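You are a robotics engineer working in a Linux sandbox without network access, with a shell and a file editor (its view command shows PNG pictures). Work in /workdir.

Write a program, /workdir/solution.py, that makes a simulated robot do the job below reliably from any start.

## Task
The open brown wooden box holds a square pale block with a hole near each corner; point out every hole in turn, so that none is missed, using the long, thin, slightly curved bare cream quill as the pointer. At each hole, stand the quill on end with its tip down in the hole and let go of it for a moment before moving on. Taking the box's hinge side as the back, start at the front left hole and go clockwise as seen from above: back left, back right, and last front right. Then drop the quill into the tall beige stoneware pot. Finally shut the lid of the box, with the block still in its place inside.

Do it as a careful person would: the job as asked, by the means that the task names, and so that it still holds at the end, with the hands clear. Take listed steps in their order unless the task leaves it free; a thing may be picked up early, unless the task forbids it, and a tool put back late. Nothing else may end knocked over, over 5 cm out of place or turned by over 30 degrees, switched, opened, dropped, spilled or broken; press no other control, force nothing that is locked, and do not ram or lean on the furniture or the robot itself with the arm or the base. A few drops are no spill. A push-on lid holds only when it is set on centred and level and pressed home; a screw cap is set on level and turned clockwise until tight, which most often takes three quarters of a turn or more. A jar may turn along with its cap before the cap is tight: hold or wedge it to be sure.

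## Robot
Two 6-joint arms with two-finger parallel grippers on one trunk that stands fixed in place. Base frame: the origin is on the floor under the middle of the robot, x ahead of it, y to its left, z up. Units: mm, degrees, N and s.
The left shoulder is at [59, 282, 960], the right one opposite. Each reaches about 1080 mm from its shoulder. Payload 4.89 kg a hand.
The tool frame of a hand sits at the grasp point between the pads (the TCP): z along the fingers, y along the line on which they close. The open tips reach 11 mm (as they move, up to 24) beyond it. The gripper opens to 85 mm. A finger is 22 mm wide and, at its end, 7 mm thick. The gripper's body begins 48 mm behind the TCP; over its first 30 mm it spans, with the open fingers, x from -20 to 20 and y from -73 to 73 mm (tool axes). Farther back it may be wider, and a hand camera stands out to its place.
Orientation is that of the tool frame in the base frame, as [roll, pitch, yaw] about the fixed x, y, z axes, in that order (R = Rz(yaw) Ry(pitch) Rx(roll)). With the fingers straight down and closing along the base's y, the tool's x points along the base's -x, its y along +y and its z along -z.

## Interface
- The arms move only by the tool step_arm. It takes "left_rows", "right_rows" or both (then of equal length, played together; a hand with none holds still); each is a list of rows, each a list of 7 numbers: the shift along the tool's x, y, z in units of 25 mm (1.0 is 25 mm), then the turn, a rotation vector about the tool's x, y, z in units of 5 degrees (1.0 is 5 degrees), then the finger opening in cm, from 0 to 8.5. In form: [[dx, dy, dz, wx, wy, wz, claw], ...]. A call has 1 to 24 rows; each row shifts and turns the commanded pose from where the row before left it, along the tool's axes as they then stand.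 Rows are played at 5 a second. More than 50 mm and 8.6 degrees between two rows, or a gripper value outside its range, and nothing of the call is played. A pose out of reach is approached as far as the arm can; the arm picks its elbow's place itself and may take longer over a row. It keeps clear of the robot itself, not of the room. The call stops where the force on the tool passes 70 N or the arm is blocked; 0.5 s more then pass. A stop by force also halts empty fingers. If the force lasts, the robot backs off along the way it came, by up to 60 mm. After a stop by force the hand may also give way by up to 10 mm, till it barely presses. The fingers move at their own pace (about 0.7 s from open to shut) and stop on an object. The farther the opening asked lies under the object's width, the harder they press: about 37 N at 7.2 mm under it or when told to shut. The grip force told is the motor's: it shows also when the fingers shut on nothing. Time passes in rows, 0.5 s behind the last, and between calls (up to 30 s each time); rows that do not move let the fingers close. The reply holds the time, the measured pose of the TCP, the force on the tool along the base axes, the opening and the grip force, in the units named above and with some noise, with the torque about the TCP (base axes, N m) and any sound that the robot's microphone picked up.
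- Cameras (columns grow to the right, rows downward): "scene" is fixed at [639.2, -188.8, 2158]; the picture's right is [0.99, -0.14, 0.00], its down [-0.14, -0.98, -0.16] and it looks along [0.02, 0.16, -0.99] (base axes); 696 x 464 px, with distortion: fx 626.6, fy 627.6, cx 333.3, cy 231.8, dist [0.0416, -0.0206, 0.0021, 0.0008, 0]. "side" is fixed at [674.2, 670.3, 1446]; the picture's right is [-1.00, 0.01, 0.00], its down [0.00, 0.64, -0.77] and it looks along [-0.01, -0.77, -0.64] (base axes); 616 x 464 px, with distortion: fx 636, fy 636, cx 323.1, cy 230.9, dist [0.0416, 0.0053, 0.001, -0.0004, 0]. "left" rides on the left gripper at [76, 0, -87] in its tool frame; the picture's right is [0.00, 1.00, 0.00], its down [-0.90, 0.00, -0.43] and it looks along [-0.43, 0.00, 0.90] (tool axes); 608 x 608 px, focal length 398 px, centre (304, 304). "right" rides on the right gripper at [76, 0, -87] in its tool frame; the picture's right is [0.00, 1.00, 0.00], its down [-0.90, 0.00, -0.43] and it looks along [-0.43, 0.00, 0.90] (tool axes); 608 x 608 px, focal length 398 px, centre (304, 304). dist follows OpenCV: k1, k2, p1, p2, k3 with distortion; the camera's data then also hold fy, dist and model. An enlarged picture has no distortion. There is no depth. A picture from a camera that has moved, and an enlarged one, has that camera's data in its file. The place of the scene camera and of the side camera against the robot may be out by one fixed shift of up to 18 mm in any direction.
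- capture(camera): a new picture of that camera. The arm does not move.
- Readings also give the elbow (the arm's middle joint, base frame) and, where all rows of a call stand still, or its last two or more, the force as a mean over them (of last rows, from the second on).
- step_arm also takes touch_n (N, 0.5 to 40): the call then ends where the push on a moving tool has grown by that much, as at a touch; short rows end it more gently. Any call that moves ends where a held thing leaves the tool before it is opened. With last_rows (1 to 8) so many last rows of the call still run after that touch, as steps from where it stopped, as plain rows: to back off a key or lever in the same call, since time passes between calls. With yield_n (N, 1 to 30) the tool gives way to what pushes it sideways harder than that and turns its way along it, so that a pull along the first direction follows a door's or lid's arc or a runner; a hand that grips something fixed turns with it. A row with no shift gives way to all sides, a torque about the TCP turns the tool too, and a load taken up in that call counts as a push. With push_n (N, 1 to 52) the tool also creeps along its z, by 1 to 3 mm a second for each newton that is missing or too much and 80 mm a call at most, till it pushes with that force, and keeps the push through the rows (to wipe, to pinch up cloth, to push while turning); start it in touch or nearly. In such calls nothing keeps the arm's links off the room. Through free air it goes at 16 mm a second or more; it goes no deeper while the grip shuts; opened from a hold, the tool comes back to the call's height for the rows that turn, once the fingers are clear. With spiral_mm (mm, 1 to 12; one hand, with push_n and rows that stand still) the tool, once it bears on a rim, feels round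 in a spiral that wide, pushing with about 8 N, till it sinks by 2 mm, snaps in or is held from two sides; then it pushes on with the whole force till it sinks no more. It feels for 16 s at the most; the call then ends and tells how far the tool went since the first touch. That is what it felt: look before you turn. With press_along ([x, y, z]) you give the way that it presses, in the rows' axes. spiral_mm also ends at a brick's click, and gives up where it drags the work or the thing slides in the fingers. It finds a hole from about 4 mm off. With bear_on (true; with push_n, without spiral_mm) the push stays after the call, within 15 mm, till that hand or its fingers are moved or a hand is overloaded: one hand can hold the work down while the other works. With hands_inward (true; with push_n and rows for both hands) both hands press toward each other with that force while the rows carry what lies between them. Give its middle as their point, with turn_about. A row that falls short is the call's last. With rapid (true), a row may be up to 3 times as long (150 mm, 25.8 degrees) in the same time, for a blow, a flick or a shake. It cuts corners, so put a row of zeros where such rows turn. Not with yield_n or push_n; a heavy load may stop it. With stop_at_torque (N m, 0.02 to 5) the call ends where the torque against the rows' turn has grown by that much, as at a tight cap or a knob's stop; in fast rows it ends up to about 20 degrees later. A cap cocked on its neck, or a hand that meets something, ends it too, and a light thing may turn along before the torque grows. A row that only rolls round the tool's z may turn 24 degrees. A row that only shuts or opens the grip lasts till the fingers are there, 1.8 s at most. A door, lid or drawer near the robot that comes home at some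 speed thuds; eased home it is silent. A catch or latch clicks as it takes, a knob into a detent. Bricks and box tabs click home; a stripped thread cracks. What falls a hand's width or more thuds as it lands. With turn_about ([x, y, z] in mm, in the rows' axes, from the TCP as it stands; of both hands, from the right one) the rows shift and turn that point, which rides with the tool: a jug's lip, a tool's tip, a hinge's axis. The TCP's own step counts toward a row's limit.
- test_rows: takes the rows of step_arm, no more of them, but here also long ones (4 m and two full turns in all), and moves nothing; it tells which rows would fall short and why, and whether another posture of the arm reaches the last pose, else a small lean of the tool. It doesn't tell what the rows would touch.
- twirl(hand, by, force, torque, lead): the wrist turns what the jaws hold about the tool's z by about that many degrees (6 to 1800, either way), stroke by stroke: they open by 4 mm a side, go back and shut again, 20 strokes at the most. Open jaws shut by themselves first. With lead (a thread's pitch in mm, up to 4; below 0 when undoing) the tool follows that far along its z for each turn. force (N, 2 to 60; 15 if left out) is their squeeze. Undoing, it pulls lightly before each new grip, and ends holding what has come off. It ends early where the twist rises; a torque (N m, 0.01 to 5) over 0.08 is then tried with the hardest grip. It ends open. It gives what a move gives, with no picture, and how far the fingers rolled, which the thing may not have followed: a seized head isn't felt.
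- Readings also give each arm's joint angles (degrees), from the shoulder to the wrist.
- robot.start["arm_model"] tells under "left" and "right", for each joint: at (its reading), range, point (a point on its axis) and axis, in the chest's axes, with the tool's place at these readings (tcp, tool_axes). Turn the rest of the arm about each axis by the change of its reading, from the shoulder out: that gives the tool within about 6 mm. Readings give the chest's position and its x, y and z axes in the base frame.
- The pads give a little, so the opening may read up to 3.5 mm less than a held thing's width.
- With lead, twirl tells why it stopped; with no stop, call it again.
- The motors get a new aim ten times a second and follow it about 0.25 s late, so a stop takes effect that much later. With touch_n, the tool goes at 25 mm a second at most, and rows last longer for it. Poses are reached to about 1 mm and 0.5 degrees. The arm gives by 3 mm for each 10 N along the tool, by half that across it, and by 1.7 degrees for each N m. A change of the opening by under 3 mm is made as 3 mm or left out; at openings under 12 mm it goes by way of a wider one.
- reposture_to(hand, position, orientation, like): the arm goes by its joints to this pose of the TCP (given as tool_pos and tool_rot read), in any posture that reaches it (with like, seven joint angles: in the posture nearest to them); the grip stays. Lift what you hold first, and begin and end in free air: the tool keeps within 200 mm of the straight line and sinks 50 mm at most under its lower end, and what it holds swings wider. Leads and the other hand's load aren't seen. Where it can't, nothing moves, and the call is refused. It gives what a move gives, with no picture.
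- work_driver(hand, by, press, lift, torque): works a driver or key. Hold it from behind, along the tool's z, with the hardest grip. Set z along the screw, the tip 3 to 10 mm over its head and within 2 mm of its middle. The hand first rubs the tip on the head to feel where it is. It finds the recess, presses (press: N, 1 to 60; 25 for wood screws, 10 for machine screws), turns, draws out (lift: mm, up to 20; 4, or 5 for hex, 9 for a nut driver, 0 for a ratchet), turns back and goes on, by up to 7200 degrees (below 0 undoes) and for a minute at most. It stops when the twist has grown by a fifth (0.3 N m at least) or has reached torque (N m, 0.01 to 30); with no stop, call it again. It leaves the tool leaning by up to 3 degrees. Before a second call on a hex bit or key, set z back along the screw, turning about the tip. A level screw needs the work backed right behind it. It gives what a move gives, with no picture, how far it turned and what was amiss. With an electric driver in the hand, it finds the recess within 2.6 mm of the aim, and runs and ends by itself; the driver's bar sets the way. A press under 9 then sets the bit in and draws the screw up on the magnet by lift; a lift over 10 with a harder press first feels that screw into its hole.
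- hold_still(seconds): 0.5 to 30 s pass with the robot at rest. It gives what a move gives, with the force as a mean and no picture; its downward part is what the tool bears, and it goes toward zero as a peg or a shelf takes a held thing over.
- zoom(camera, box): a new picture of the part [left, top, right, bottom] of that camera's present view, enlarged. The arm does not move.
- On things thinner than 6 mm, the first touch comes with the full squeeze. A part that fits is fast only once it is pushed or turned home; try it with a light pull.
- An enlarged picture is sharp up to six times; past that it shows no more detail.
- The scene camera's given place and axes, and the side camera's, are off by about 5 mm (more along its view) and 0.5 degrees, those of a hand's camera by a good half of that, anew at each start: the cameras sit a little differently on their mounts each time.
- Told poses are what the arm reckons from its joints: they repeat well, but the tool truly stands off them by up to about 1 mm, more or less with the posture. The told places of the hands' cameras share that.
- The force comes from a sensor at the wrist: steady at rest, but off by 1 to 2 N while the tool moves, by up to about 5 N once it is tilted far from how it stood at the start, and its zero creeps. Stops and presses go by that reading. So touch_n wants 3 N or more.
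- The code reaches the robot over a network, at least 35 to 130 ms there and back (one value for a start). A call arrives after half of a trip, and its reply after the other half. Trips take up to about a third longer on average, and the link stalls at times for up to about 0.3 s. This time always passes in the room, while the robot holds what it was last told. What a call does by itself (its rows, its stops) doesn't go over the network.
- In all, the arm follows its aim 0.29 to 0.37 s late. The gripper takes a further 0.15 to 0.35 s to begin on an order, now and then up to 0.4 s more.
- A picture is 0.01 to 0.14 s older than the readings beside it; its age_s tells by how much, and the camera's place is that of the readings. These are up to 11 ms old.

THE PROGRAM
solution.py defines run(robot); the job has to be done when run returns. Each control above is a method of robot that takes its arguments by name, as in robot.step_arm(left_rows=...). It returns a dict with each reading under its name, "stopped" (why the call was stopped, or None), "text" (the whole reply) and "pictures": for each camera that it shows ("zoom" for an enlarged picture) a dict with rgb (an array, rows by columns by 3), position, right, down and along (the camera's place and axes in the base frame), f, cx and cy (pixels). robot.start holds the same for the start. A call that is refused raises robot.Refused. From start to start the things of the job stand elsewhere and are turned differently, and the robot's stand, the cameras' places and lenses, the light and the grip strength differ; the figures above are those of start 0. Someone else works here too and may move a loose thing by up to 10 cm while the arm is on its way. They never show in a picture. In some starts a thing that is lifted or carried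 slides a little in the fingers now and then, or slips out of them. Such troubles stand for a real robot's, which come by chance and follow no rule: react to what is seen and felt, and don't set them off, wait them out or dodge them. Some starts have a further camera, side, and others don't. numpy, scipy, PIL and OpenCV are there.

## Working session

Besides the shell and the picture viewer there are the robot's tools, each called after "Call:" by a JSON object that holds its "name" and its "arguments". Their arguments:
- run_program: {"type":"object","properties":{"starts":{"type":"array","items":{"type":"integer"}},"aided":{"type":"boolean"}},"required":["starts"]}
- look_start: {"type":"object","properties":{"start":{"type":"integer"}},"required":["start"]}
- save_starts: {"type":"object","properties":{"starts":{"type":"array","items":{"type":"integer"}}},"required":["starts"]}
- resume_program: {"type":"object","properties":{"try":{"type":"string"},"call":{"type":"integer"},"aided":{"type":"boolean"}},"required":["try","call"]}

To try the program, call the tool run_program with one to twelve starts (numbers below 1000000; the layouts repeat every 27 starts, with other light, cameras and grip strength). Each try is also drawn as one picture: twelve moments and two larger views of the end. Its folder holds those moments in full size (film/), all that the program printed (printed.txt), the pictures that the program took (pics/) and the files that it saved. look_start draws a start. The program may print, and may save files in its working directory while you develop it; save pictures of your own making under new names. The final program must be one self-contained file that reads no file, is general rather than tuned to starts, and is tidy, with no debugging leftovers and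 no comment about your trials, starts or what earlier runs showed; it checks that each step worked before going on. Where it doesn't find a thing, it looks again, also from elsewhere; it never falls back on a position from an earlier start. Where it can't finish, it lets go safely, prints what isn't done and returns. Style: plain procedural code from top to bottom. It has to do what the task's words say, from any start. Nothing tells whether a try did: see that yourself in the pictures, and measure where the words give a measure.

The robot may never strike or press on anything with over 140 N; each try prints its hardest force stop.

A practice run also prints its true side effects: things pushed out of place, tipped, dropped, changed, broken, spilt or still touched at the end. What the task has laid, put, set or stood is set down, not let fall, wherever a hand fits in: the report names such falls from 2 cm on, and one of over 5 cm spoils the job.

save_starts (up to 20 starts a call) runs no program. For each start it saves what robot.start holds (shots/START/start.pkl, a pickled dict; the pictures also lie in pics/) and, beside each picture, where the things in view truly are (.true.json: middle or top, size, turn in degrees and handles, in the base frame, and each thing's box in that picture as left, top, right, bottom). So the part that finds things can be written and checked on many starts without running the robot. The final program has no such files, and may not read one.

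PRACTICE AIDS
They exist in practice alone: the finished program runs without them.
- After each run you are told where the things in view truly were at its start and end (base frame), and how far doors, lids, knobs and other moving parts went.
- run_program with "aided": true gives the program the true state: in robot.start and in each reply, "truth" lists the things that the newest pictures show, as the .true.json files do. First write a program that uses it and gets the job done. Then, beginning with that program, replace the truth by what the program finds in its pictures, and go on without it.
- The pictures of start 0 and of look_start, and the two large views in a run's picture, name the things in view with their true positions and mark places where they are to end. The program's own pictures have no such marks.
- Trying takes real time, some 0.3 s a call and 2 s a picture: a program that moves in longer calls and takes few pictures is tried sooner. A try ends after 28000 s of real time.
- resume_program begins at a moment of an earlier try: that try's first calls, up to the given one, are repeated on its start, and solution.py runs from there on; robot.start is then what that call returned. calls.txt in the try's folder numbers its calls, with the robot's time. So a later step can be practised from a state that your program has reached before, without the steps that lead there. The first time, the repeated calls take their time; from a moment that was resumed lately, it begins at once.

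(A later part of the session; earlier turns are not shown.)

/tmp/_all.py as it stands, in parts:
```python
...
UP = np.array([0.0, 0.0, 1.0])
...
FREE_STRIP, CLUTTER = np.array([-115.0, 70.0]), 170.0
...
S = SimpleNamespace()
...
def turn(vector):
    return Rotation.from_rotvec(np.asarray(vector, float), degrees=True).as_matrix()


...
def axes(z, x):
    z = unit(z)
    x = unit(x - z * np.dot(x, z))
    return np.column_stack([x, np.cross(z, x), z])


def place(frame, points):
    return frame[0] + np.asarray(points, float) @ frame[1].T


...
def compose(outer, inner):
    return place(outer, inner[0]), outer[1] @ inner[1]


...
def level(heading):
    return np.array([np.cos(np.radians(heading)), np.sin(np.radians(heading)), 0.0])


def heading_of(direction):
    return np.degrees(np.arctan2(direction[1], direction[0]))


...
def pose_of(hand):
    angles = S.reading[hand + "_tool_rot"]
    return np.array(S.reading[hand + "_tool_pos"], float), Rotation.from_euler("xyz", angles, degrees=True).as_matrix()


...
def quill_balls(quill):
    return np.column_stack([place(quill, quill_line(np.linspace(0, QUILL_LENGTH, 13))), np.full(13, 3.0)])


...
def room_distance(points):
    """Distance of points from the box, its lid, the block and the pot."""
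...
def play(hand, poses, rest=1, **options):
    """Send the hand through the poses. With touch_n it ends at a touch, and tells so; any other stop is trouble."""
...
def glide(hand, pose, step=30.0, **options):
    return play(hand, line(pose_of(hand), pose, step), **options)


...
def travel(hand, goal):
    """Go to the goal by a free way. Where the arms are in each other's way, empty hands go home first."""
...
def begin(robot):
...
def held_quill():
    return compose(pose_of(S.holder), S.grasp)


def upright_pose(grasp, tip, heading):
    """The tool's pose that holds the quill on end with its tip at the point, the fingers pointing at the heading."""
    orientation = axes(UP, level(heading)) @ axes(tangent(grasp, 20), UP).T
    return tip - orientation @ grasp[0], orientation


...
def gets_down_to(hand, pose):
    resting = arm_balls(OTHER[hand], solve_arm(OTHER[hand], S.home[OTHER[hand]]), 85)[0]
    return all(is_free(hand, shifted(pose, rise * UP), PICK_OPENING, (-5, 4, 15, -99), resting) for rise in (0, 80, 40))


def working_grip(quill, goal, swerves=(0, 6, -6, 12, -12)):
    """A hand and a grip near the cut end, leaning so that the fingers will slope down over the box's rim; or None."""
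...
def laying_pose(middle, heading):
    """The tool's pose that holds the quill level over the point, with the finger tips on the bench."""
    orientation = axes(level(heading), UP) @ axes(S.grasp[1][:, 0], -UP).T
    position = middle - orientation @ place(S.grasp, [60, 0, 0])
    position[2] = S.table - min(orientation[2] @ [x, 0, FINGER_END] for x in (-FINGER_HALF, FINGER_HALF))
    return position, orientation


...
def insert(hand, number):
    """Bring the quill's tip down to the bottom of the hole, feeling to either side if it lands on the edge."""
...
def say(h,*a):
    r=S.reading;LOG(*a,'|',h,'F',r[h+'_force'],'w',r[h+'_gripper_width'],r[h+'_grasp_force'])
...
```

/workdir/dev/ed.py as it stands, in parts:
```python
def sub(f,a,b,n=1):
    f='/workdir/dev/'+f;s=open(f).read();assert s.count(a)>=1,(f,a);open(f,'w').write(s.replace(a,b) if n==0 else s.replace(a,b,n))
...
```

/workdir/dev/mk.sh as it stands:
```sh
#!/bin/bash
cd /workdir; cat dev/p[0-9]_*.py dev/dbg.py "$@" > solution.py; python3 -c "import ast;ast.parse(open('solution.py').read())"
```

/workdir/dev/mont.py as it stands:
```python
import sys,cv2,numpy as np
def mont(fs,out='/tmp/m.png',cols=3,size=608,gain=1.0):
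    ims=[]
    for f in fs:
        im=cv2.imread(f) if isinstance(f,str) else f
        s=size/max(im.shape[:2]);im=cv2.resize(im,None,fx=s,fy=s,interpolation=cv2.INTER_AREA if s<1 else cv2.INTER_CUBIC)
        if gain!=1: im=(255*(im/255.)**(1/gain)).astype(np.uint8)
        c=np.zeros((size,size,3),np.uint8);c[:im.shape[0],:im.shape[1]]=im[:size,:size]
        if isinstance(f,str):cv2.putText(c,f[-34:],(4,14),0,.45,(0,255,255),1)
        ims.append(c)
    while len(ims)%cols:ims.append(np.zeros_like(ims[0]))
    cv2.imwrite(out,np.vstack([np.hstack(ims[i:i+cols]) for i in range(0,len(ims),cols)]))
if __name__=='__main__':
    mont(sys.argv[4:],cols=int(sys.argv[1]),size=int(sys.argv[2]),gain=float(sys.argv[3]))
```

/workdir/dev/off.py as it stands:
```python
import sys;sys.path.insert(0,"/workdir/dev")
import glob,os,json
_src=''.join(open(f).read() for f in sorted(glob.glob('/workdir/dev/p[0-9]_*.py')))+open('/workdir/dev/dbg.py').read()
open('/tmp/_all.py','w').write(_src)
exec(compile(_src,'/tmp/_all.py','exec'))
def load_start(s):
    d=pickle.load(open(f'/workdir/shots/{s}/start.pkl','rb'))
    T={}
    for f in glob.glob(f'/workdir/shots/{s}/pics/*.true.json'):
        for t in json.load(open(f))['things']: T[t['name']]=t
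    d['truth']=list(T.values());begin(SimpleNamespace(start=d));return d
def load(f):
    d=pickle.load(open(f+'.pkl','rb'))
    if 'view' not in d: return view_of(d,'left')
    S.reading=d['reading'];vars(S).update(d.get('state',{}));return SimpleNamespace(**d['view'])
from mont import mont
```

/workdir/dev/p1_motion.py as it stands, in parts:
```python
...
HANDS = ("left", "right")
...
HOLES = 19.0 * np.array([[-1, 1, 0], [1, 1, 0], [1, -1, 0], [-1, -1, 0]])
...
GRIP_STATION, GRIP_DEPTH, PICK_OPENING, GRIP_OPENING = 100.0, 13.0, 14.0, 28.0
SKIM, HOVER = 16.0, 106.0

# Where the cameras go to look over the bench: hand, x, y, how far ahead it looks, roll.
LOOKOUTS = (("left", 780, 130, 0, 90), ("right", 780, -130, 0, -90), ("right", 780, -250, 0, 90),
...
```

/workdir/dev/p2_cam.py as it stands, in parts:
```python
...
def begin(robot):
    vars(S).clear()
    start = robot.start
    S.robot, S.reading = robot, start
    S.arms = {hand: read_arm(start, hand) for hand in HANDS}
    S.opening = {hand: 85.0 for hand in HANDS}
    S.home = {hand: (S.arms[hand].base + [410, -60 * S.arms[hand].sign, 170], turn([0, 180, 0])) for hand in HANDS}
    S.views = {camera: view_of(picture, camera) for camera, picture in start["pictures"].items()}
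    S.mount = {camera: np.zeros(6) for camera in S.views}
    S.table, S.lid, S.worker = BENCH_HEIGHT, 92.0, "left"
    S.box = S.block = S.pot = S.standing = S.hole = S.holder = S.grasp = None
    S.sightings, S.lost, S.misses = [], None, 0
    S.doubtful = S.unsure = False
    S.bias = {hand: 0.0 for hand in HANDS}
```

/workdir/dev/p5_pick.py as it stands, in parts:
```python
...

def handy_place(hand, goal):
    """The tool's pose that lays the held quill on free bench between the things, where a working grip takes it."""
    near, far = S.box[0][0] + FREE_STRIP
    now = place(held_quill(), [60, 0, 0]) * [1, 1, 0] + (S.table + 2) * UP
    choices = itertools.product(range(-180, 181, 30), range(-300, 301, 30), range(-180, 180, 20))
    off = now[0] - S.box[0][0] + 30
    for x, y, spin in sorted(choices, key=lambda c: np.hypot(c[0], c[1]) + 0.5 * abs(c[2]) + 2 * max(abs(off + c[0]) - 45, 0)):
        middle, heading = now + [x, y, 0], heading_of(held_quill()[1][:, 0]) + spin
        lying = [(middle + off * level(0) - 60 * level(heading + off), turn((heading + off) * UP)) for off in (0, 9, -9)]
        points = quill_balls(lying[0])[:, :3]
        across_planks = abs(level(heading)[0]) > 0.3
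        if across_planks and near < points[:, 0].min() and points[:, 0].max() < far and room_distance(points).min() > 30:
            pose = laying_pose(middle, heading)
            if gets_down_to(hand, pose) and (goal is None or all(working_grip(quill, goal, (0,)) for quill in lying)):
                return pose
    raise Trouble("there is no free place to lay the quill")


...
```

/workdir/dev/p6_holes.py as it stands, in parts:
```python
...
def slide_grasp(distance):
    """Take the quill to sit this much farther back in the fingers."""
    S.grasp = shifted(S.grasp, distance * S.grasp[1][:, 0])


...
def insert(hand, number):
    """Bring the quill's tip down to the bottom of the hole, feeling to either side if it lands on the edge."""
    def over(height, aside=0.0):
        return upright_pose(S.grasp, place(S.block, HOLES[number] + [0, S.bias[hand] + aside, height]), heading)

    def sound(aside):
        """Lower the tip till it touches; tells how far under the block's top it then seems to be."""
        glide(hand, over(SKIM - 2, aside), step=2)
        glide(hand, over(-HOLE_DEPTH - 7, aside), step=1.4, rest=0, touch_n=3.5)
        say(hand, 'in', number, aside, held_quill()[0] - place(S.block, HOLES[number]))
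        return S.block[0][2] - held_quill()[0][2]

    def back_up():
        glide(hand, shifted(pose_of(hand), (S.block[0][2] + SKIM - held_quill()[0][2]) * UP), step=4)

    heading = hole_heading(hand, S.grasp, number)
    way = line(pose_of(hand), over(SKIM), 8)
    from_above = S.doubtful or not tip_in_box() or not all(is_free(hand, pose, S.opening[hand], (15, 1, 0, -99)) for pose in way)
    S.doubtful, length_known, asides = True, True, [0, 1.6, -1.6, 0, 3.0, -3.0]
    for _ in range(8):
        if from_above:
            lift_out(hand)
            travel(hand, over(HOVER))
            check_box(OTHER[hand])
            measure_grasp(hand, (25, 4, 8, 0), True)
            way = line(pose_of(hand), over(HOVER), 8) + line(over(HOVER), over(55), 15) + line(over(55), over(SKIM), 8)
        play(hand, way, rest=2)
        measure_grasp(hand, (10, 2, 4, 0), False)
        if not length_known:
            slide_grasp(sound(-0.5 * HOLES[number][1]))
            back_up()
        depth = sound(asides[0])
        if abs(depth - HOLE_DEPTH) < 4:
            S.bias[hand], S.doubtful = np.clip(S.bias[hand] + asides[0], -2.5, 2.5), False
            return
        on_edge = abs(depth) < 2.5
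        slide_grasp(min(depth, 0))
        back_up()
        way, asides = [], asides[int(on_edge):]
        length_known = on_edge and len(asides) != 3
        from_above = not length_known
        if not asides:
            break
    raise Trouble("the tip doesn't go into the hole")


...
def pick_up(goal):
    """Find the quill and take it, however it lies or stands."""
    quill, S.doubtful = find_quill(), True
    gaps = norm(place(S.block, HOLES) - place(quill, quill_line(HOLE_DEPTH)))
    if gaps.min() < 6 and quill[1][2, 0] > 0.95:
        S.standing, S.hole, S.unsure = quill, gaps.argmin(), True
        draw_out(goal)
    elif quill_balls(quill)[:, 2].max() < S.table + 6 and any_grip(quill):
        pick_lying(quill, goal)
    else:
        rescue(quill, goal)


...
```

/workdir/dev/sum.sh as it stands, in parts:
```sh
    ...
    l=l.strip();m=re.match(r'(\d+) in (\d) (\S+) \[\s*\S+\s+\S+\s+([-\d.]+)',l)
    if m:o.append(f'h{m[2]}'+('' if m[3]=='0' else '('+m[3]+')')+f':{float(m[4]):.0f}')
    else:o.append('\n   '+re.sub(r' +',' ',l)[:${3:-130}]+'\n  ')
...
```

View /tmp/m.png

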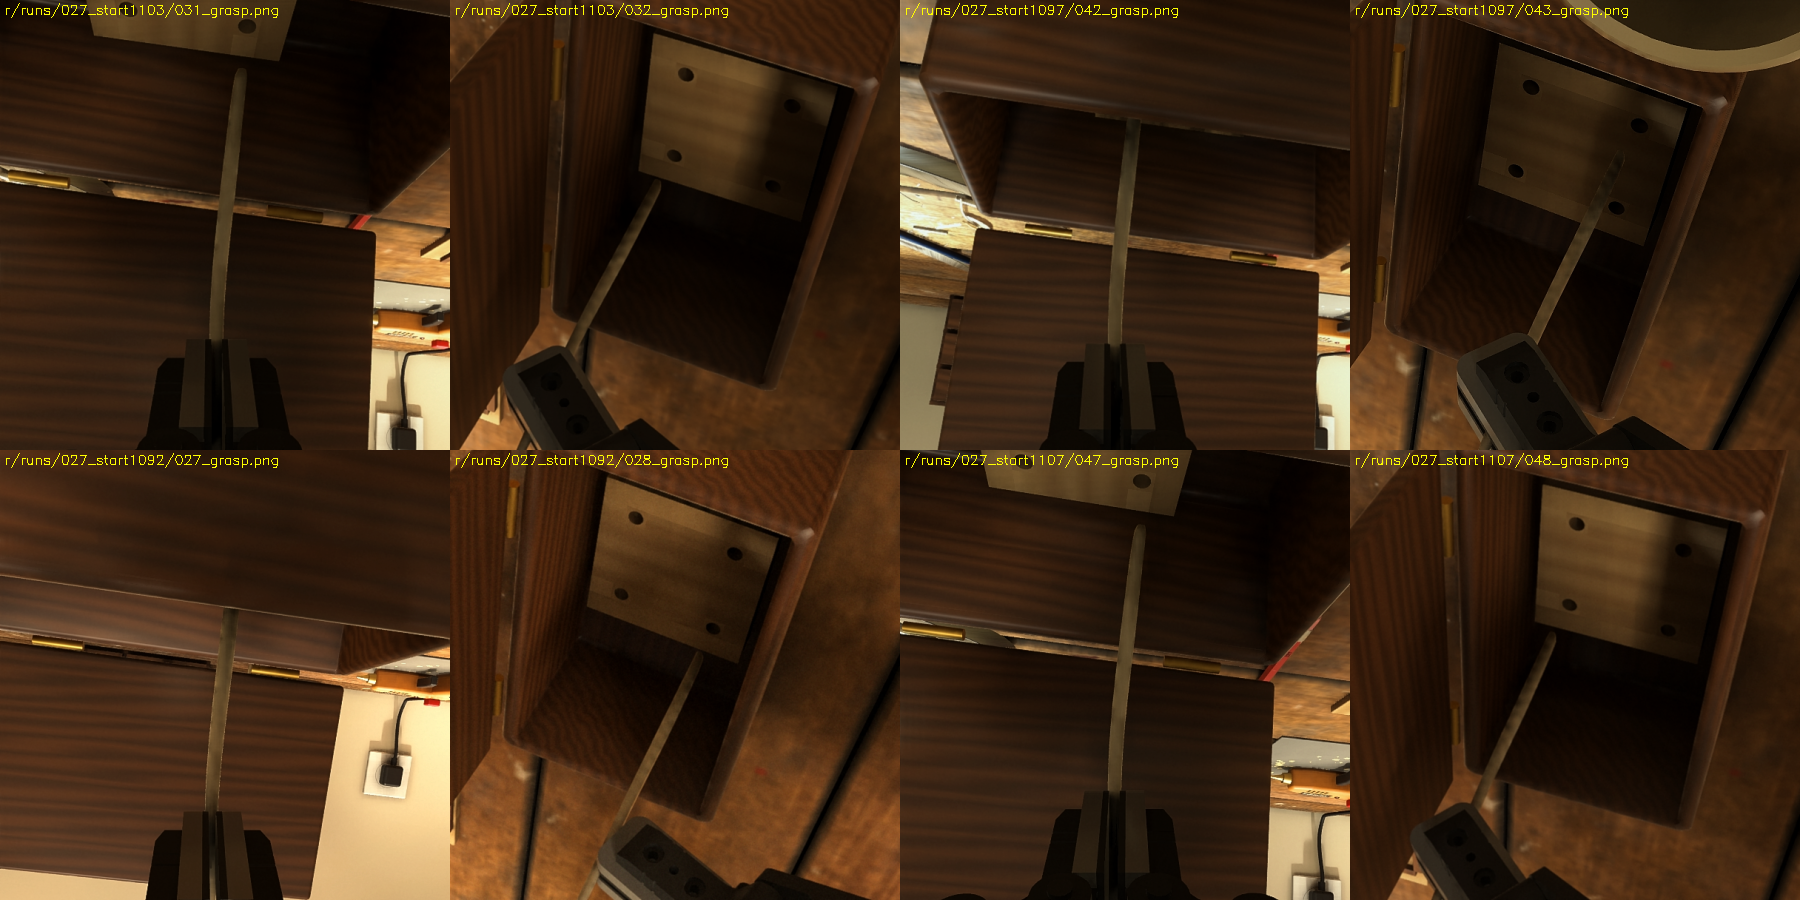

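```bash
cd /workdir; cat > /tmp/xpos.py <<'E'


def run(robot):
    begin(robot)
    rng=np.random.default_rng(0);h='left'
    R=axes(level(0)*np.sin(1.2)-UP*np.cos(1.2),-UP)
    grasp=(np.array([95.,0,55]),axes(np.array([-.94,0,-.34]),np.array([0,1.,0]))[:,[2,0,1]])
    base=np.array([760.,200,930])
    def P(t):return upright_pose(grasp,t,0)
    def tip():return compose(pose_of(h),grasp)[0]
    travel(h,P(base+50*UP))
    for mode in ('one','two','rest','two2'):
        E=[]
        for k in range(10):
            t=base+[rng.uniform(-20,20),rng.uniform(-20,20),0]
            glide(h,P(t+16*UP+[rng.normal(),rng.normal(),0]),step=8,rest=2)
            e=[]
            glide(h,P(t+14*UP),step=2);e.append(tip()-t)
            if mode=='two':
                glide(h,P(t+4*UP),step=1.4,touch_n=3.5);e.append(tip()-t)
            if mode=='two2':
                glide(h,P(t+8*UP),step=1.4,touch_n=3.5);e.append(tip()-t)
                glide(h,P(t+3*UP),step=1.4,touch_n=3.5);e.append(tip()-t)
            if mode=='rest':
                play(h,[],rest=3);e.append(tip()-t)
                play(h,[],rest=3);e.append(tip()-t)
            glide(h,P(t),step=1.4,rest=0,touch_n=3.5);e.append(tip()-t)
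            E.append(np.array(e)[:,:2].ravel())
        print(mode);print(np.array(E)[:5]);print('mean',np.mean(E,0),'std',np.std(E,0))
E
dev/mk.sh /tmp/xpos.py
```

```text
(no output)
```

Call:
{"name": "run_program", "arguments": {"starts": [1103], "aided": true}}

```text
start 1103: the program ran to its end; ended at 300 s after 171 calls; force stops 0; side effects: none; picture: runs/028_start1103/film.png
truly, at the start (base frame, mm): curved long quill middle [712.0, 99.0, 762.0], turned -55.0 degrees; first jig hole top [811.0, 219.0, 771.0], turned -90.0 degrees; third jig hole top [849.0, 219.0, 771.0], turned -90.0 degrees; fourth jig hole top [849.0, 181.0, 771.0], turned -90.0 degrees; second jig hole top [811.0, 181.0, 771.0], turned -90.0 degrees; stoneware feather pot middle [785.0, -356.0, 822.0], turned 154.0 degrees; chair box lid middle [882.0, 200.0, 882.0], turned to 92.1 degrees (shut 0.0, open 105.0)
truly, at the end (base frame, mm): curved long quill middle [712.0, 99.0, 762.0], turned -55.0 degrees; first jig hole top [811.0, 219.0, 771.0], turned -90.0 degrees; third jig hole top [849.0, 219.0, 771.0], turned -90.0 degrees; fourth jig hole top [849.0, 181.0, 771.0], turned -90.0 degrees; second jig hole top [811.0, 181.0, 771.0], turned -90.0 degrees; stoneware feather pot middle [785.0, -356.0, 822.0], turned 154.0 degrees; chair box lid middle [882.0, 200.0, 882.0], turned to 92.1 degrees (shut 0.0, open 105.0); wooden chair box middle [830.0, 200.0, 795.0], turned -90.0 degrees; four-hole leg jig middle [830.0, 200.0, 774.0], turned -90.0 degrees; dark grey feather middle [982.0, 40.0, 763.0], turned 65.0 degrees; pencil middle [1025.0, 325.0, 764.0], turned 3.0 degrees; thick quill rail middle [1031.0, 85.0, 762.0], turned -112.0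 degrees
truly, parts that move: chair box lid turns from 0 (shut) to 105 (open) degrees: 92.1 at the start, 92.1 to 92.1 on the way, 92.1 at the end
one
[[-0.48  0.19 -0.23  0.39]
 [ 0.52 -0.13  0.16  0.8 ]
 [-1.1  -0.18  0.59 -0.35]
 [ 1.13  0.15 -0.56 -0.38]
 [-0.59 -0.3  -0.22  1.27]]
mean [-0.08  0.17 -0.18  0.22] std [0.59 0.39 0.35 0.78]
two
[[-0.01  0.12 -0.3   0.41  0.04 -0.65]
 [ 0.92 -0.53 -0.51  1.04 -0.1  -0.69]
 [-0.24 -0.16 -0.19  0.28 -0.27 -0.09]
 [-0.48 -0.33 -0.66 -0.16  1.17  0.45]
 [-0.71  0.72 -0.09 -0.01  0.31 -1.11]]
mean [-0.03  0.07 -0.27  0.19  0.09 -0.25] std [0.46 0.45 0.4  0.37 0.6  0.51]
rest
[[ 0.07 -0.41  0.07 -0.41  0.07 -0.41  0.67  0.19]
 [-0.09 -0.43  0.01 -0.33  0.01 -0.33  0.2   0.24]
 [ 0.17  0.37  0.17  0.47  0.17  0.47  0.21 -0.11]
 [-0.25 -0.94 -0.25 -0.94 -0.25 -0.94  1.02  1.41]
 [-0.66  0.79 -0.66  0.79 -0.66  0.79  0.29 -1.01]]
mean [ 0.05 -0.01  0.06  0.03  0.06  0.03  0.13  0.35] std [0.58 0.5  0.58 0.49 0.58 0.49 0.74 0.68]
two2
[[ 0.   -0.93  0.63  0.55 -0.99  0.13  0.46 -0.34]
 [ 0.87  0.83  0.03 -0.31 -0.97 -0.51 -0.33 -0.48]
 [ 0.48  0.    0.64 -0.06 -0.42  0.    0.43  0.19]
 [-0.17  0.16 -0.22 -0.44  0.83  0.26 -0.07  0.06]
 [-0.49  0.02  0.47 -0.21  0.67 -0.21 -0.81  1.09]]
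mean [ 0.25 -0.09 -0.01 -0.04 -0.19 -0.04  0.02  0.19] std [0.4  0.49 0.54 0.35 0.67 0.47 0.42 0.5 ]
```

```bash
cd /workdir; grep -E " (in|stand|tips) " runs/027_start1092/log.txt | head -9| cut -c1-170; grep -B3 -A8 "out of reach" runs/027_start1093/log.txt | cut -c1-170; grep -E " (fallen|search|ident|TRUTH|lying) " runs/027_start1100/log.txt | sed -n 4,22p | cut -c1-220
cat > /tmp/hp.py <<'E'
import sys;sys.path.insert(0,'/workdir/dev')
from off import *
load_start(0)
import time,collections
f=sorted(glob.glob('/workdir/runs/027_start1095/*trouble.pkl'))[0][:-4]
load(f);hand=S.holder
print(hand,pose_of(hand)[0],S.box[0],S.pot,held_quill()[1][:,0],S.grasp[0])
near, far = S.box[0][0] + FREE_STRIP
now = place(held_quill(), [60, 0, 0]) * [1, 1, 0] + (S.table + 2) * UP
C=collections.Counter();off = now[0] - S.box[0][0] + 30
for x,y,spin in itertools.product(range(-180, 181, 30), range(-600, 301, 30), range(-180, 180, 20)):
        middle, heading = now + [x, y, 0], heading_of(held_quill()[1][:, 0]) + spin
        lying = [(middle + off * level(0) - 60 * level(heading + off), turn((heading + off) * UP)) for off in (0, 9, -9)]
        points = quill_balls(lying[0])[:, :3]
        if abs(level(heading)[0]) > 0.3 and near < points[:, 0].min() and points[:, 0].max() < far and room_distance(points).min() > 30:
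            pose = laying_pose(middle, heading)
            a=gets_down_to(hand,pose);b=[bool(working_grip(q,0,(0,))) for q in lying]
            C[(a,*b)]+=1
            if b[0]:print(middle[:2].round(),round(heading),a,b)
print(C)
E
python3 /tmp/hp.py | tail -40
```

```text
161 tips [-0.04  2.14]
170 in 0 0 [ 0.58 -0.63 -0.38] | left F [-0.1, -0.7, 0.5] w 2.8 25.4
178 in 0 1.6 [-0.5   2.49 -0.31] | left F [-0.1, -0.9, 0.8] w 2.8 25.2
187 in 0 -1.6 [-0.27 -1.68 -0.16] | left F [-0.5, -0.2, 0.7] w 2.8 25.0
192 tips [-0.06  2.6 ]
202 in 0 -9.5 [-0.73 -8.83 -0.21] | left F [0.1, -0.5, 0.9] w 2.8 24.6
210 in 0 0 [-0.34  0.15 -8.1 ] | left F [-1.0, -0.7, 1.2] w 2.8 24.1
218 stand 037 038 [  1.07  -0.15 -12.1 ] [-0.21  0.08  0.97] [(56.5, 57.5, [120.0]), (97.0, 106.0, [120.0])]
241 in 1 0 [  0.65   0.94 -12.66] | left F [-0.1, -0.5, 1.0] w 3.7 26.5
208 stand 034 035 [ -0.42   0.57 -11.92] [-0.23 -0.02  0.97] [(92.0, 92.0, [120.0]), (98.0, 106.5, [120.0])]
208 done pointing out the back left hole 207.9
218 pinched | right F [0.1, 2.8, 1.0] w 3.6 32.8
221 TROUBLE point_out a pose is out of reach
221 trouble 036
221 trouble 037
221 trouble 038
221 TRUTH ([893.0, 220.0, 858.0], 170.0, 93)
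225 grasp 039 040 moved [-0.51  2.9   0.38] pinch [ 3.03 -0.21 14.  ] [(84.5, 84.5), (82.5, 86.0)]
232 in 2 0 [ -0.29  -0.46 -12.55] | right F [0.4, 2.3, 2.0] w 3.6 32.7
240 stand 041 042 [  1.29   0.95 -11.89] [-0.24 -0.05  0.97] [(89.0, 91.5, [120.0]), (95.5, 106.0, [120.0])]
240 done pointing out the back right hole 239.8
122 ident 026 [ 771.16 -139.59  762.31] 79.57 21.5 71.5 [] 0.63
130 ident 028 [ 760.36 -191.34  762.3 ] 76.5 116.0 116.0 [1.55 0.27] 0.12
146 lying 029 [ 760.39 -190.96  762.3 ] 76.75 116.0 116.0 [120.0, 0.0]
147 lying 030 [ 760.74 -190.24  762.3 ] 76.73 116.0 116.0 [120.0, 0.0]
163 TRUTH ([824.0, 87.0, 764.0], 22.0, 90)
189 search 034 035 036 037
189 fallen [876.27 220.51 829.64] [ 0.01  1.   -0.02] [(80.0, 100.0, 70.5, []), (109.0, 115.5, 105.0, []), (52.0, 88.0, 25.0, []), (107.5, 111.0, 93.5, [])] 0.56 66.52
189 fallen [866.22 188.45 859.07] [-0.04 -0.99  0.12] [(70.0, 115.5, 0.0, []), (99.5, 115.5, 89.0, []), (115.5, 115.5, 109.5, []), (109.0, 115.5, 95.5, [])] 8.29 90.19
189 fallen [871.67 223.51 843.49] [ 0.14  0.9  -0.41] [(36.5, 108.5, 20.5, []), (99.5, 115.5, 94.0, []), (86.0, 108.5, 26.0, []), (93.5, 113.5, 82.5, [])] 0.82 57.26
189 fallen [823.44  87.58 763.6 ] [0.93 0.36 0.06] [(65.5, 65.5, 65.5, []), (12.0, 12.0, 12.0, [0.0]), (116.0, 116.0, 116.0, [120.0]), (48.0, 66.0, 48.0, [120.0])] 15.31 0.95
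189 fallen [875.35 194.27 832.36] [-0.01 -1.    0.04] [(88.0, 116.0, 87.5, [120.0, 0.0]), (106.5, 115.5, 104.5, []), (81.5, 110.5, 36.5, []), (113.5, 113.5, 99.5, [])] 0.38 70.6
189 fallen [800.63 227.   829.55] [-0.2   0.15  0.97] [(19.5, 106.5, 0.0, []), (33.0, 106.5, 11.0, []), (50.0, 107.0, 9.5, []), (25.5, 106.5, 0.0, [])] -8.2 11.4
189 fallen [854.7  214.59 830.81] [ 0.11 -0.09  0.99] [(10.5, 107.0, 2.5, []), (30.0, 107.0, 8.0, []), (31.5, 103.5, 1.5, [120.0]), (20.0, 106.5, 4.0, [])] -8.04 11.24
189 fallen [858.   172.2  829.64] [ 0.19 -0.19  0.96] [(11.0, 107.0, 4.0, []), (21.0, 106.5, 8.5, []), (42.0, 107.0, 11.0, []), (21.5, 107.0, 3.5, [])] -8.15 11.35
189 fallen [801.75 173.61 829.61] [-0.24  0.04  0.97] [(14.5, 107.0, 1.5, []), (12.0, 107.0, 0.0, []), (50.0, 107.0, 5.5, []), (34.0, 107.0, 3.0, [])] -2.8 11.4
189 TROUBLE point_out no hand can get at the fallen quill
189 TRUTH ([824.0, 87.0, 764.0], 22.0, 90)
207 ident 042 [823.41  87.29 763.78] 21.44 116.0 116.0 [0.5  0.18] 0.22
215 lying 043 [825.42  86.69 761.96] 21.54 116.0 116.0 [120.0, 0.0]
[ 828. -196.] 6 False [True, False, True]
[ 828. -196.] 26 False [True, True, True]
[ 828. -196.] 46 False [True, True, True]
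[ 828. -196.] 166 False [True, True, False]
[ 828. -166.] -154 False [True, True, False]
[ 828. -166.] -134 False [True, True, True]
[ 828. -166.] -114 False [True, True, True]
[ 828. -166.] -14 False [True, False, True]
[ 828. -136.] -134 False [True, True, True]
[ 858. -376.] -114 False [True, True, True]
[ 858. -376.] -54 False [True, True, True]
[ 858. -376.] 66 False [True, True, True]
[ 858. -376.] 126 False [True, True, True]
[ 858. -346.] -114 False [True, True, True]
[ 858. -346.] -54 False [True, True, True]
[ 858. -346.] 66 False [True, True, True]
[ 858. -346.] 126 False [True, True, True]
[ 858. -316.] -114 False [True, True, True]
[ 858. -316.] -54 False [True, True, True]
[ 858. -316.] 66 False [True, True, True]
[ 858. -316.] 126 False [True, True, True]
[ 858. -286.] -114 False [True, True, True]
[ 858. -286.] -54 False [True, True, True]
[ 858. -286.] 66 False [True, True, True]
[ 858. -286.] 126 False [True, True, True]
[ 858. -256.] -114 False [True, True, True]
[ 858. -256.] -54 False [True, True, True]
[ 858. -256.] 66 False [True, True, True]
[ 858. -256.] 126 False [True, True, True]
[ 858. -226.] -114 False [True, True, True]
[ 858. -226.] -54 False [True, True, True]
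[ 858. -226.] 66 False [True, True, True]
[ 858. -196.] -114 False [True, True, True]
[ 858. -196.] -54 False [True, True, True]
[ 858. -196.] 66 False [True, True, True]
[ 858. -166.] -114 False [True, True, True]
[ 858. -136.] -114 False [True, True, True]
[ 858. -106.] -114 False [True, True, False]
[858. -46.] -54 False [True, False, True]
Counter({(True, False, False, False): 305, (False, True, True, True): 250, (False, False, False, False): 62, (False, True, True, False): 11, (False, True, False, True): 11, (False, False, True, False): 11, (False, False, False, True): 8, (True, True, False, True): 2, (False, False, True, True): 2, (True, False, True, False): 1})
```

```bash
cd /workdir/dev; python3 - <<'E'
from ed import *
sub('p5_pick.py','''def handy_place(hand, goal):''','''def regrips(quills, goal):
    """Whether a working grip will take the quill in each of these poses, once it has been let go."""
    holder, S.holder = S.holder, None
    handy = all(working_grip(quill, goal, (0,)) for quill in quills)
    S.holder = holder
    return handy


def handy_place(hand, goal):''')
sub('p5_pick.py','(goal is None or all(working_grip(quill, goal, (0,)) for quill in lying))','(goal is None or regrips(lying, goal))')
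sub('p6_holes.py','S.table + 6 and any_grip','S.table + 10 and any_grip')
sub('p6_holes.py','''    def over(height, aside=0.0):
        return upright_pose(S.grasp, place(S.block, HOLES[number] + [0, S.bias[hand] + aside, height]), heading)
''','''    def over(height, aside=0.0):
        return upright_pose(S.grasp, place(S.block, HOLES[number] + S.bias[hand] + aside + height * UP), heading)
''')
sub('p6_holes.py','''    S.doubtful, length_known, asides = True, True, [0, 1.6, -1.6, 0, 3.0, -3.0]
    for _ in range(8):''','''    S.doubtful, length_known, asides = True, True, ASIDES
    for _ in range(10):''')
sub('p6_holes.py','slide_grasp(sound(-0.5 * HOLES[number][1]))','slide_grasp(sound(HOLES[number] * [0, -0.5, 0]))')
sub('p6_holes.py','np.clip(S.bias[hand] + asides[0], -2.5, 2.5), False','np.clip(S.bias[hand] + asides[0] / 2, -2, 2), False')
sub('p6_holes.py','length_known = on_edge and len(asides) != 3','length_known = on_edge and len(asides) != 4')
sub('p6_holes.py','        if not asides:','        if len(asides) == 0:')
sub('p6_holes.py','feeling to either side if','feeling around if')
sub('p6_holes.py',"say(hand, 'in', number, aside,","say(hand, 'in', number, '%g,%g' % tuple(aside[:2]),")
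sub('p1_motion.py','''SKIM, HOVER = 16.0, 106.0
''','''SKIM, HOVER = 16.0, 106.0
ASIDES = 1.5 * np.array([[0, 0, 0], [0, -1, 0], [0, 1, 0], [-1, 0, 0], [1, 0, 0], [0, 0, 0], [0, -2, 0], [0, 2, 0]])
''')
sub('p2_cam.py','S.bias = {hand: 0.0 for hand in HANDS}','S.bias = {hand: np.zeros(3) for hand in HANDS}')
E
sed -i "s/'' if m\[3\]=='0' else/'' if m[3] in('0','0,0') else/" sum.sh; ./mk.sh; sed -i 's/b=\[bool(working_grip(q,0,(0,))) for q in lying\]/b=[regrips([q],0) for q in lying]/' /tmp/hp.py; python3 /tmp/hp.py | tail -1; sed -n '/^def insert/,/^def let_go/p' p6_holes.py; cat final.py
```

```text
Counter({(True, True, True, True): 274, (False, True, True, True): 265, (False, False, False, False): 39, (False, False, True, False): 17, (False, True, False, True): 14, (True, True, True, False): 11, (True, True, False, True): 9, (False, False, False, True): 9, (False, True, True, False): 7, (True, False, False, False): 7, (False, False, True, True): 4, (True, False, True, False): 3, (True, False, False, True): 2, (True, False, True, True): 1, (True, True, False, False): 1})
def insert(hand, number):
    """Bring the quill's tip down to the bottom of the hole, feeling around if it lands on the edge."""
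    def over(height, aside=0.0):
        return upright_pose(S.grasp, place(S.block, HOLES[number] + S.bias[hand] + aside + height * UP), heading)

    def sound(aside):
        """Lower the tip till it touches; tells how far under the block's top it then seems to be."""
        glide(hand, over(SKIM - 2, aside), step=2)
        glide(hand, over(-HOLE_DEPTH - 7, aside), step=1.4, rest=0, touch_n=3.5)
        say(hand, 'in', number, '%g,%g' % tuple(aside[:2]), held_quill()[0] - place(S.block, HOLES[number]))
        return S.block[0][2] - held_quill()[0][2]

    def back_up():
        glide(hand, shifted(pose_of(hand), (S.block[0][2] + SKIM - held_quill()[0][2]) * UP), step=4)

    heading = hole_heading(hand, S.grasp, number)
    way = line(pose_of(hand), over(SKIM), 8)
    from_above = S.doubtful or not tip_in_box() or not all(is_free(hand, pose, S.opening[hand], (15, 1, 0, -99)) for pose in way)
    S.doubtful, length_known, asides = True, True, ASIDES
    for _ in range(10):
        if from_above:
            lift_out(hand)
            travel(hand, over(HOVER))
            check_box(OTHER[hand])
            measure_grasp(hand, (25, 4, 8, 0), True)
            way = line(pose_of(hand), over(HOVER), 8) + line(over(HOVER), over(55), 15) + line(over(55), over(SKIM), 8)
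        play(hand, way, rest=2)
        measure_grasp(hand, (10, 2, 4, 0), False)
        if not length_known:
            slide_grasp(sound(HOLES[number] * [0, -0.5, 0]))
            back_up()
        depth = sound(asides[0])
        if abs(depth - HOLE_DEPTH) < 4:
            S.bias[hand], S.doubtful = np.clip(S.bias[hand] + asides[0] / 2, -2, 2), False
            return
        on_edge = abs(depth) < 2.5
        slide_grasp(min(depth, 0))
        back_up()
        way, asides = [], asides[int(on_edge):]
        length_known = on_edge and len(asides) != 4
        from_above = not length_known
        if len(asides) == 0:
            break
    raise Trouble("the tip doesn't go into the hole")


def let_go(hand, number):
import glob,re,ast,sys
src=''.join(open(f).read() for f in sorted(glob.glob('/workdir/dev/p[0-9]_*.py')))
out=[l for l in src.split('\n') if not re.match(r'\s*(DBG|LOG|say|TROUBLE)\(|\s*RAW\.',l)]
src='\n'.join(out).rstrip('\n')+'\n'
ast.parse(src);assert not re.search(r'\b(DBG|LOG|say|TROUBLE|RAW|truth)\b',src)
open(sys.argv[1] if len(sys.argv)>1 else '/workdir/solution.py','w').write(src)
print(len(src.split('\n')),'lines; longest',max(map(len,src.split('\n'))))
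```

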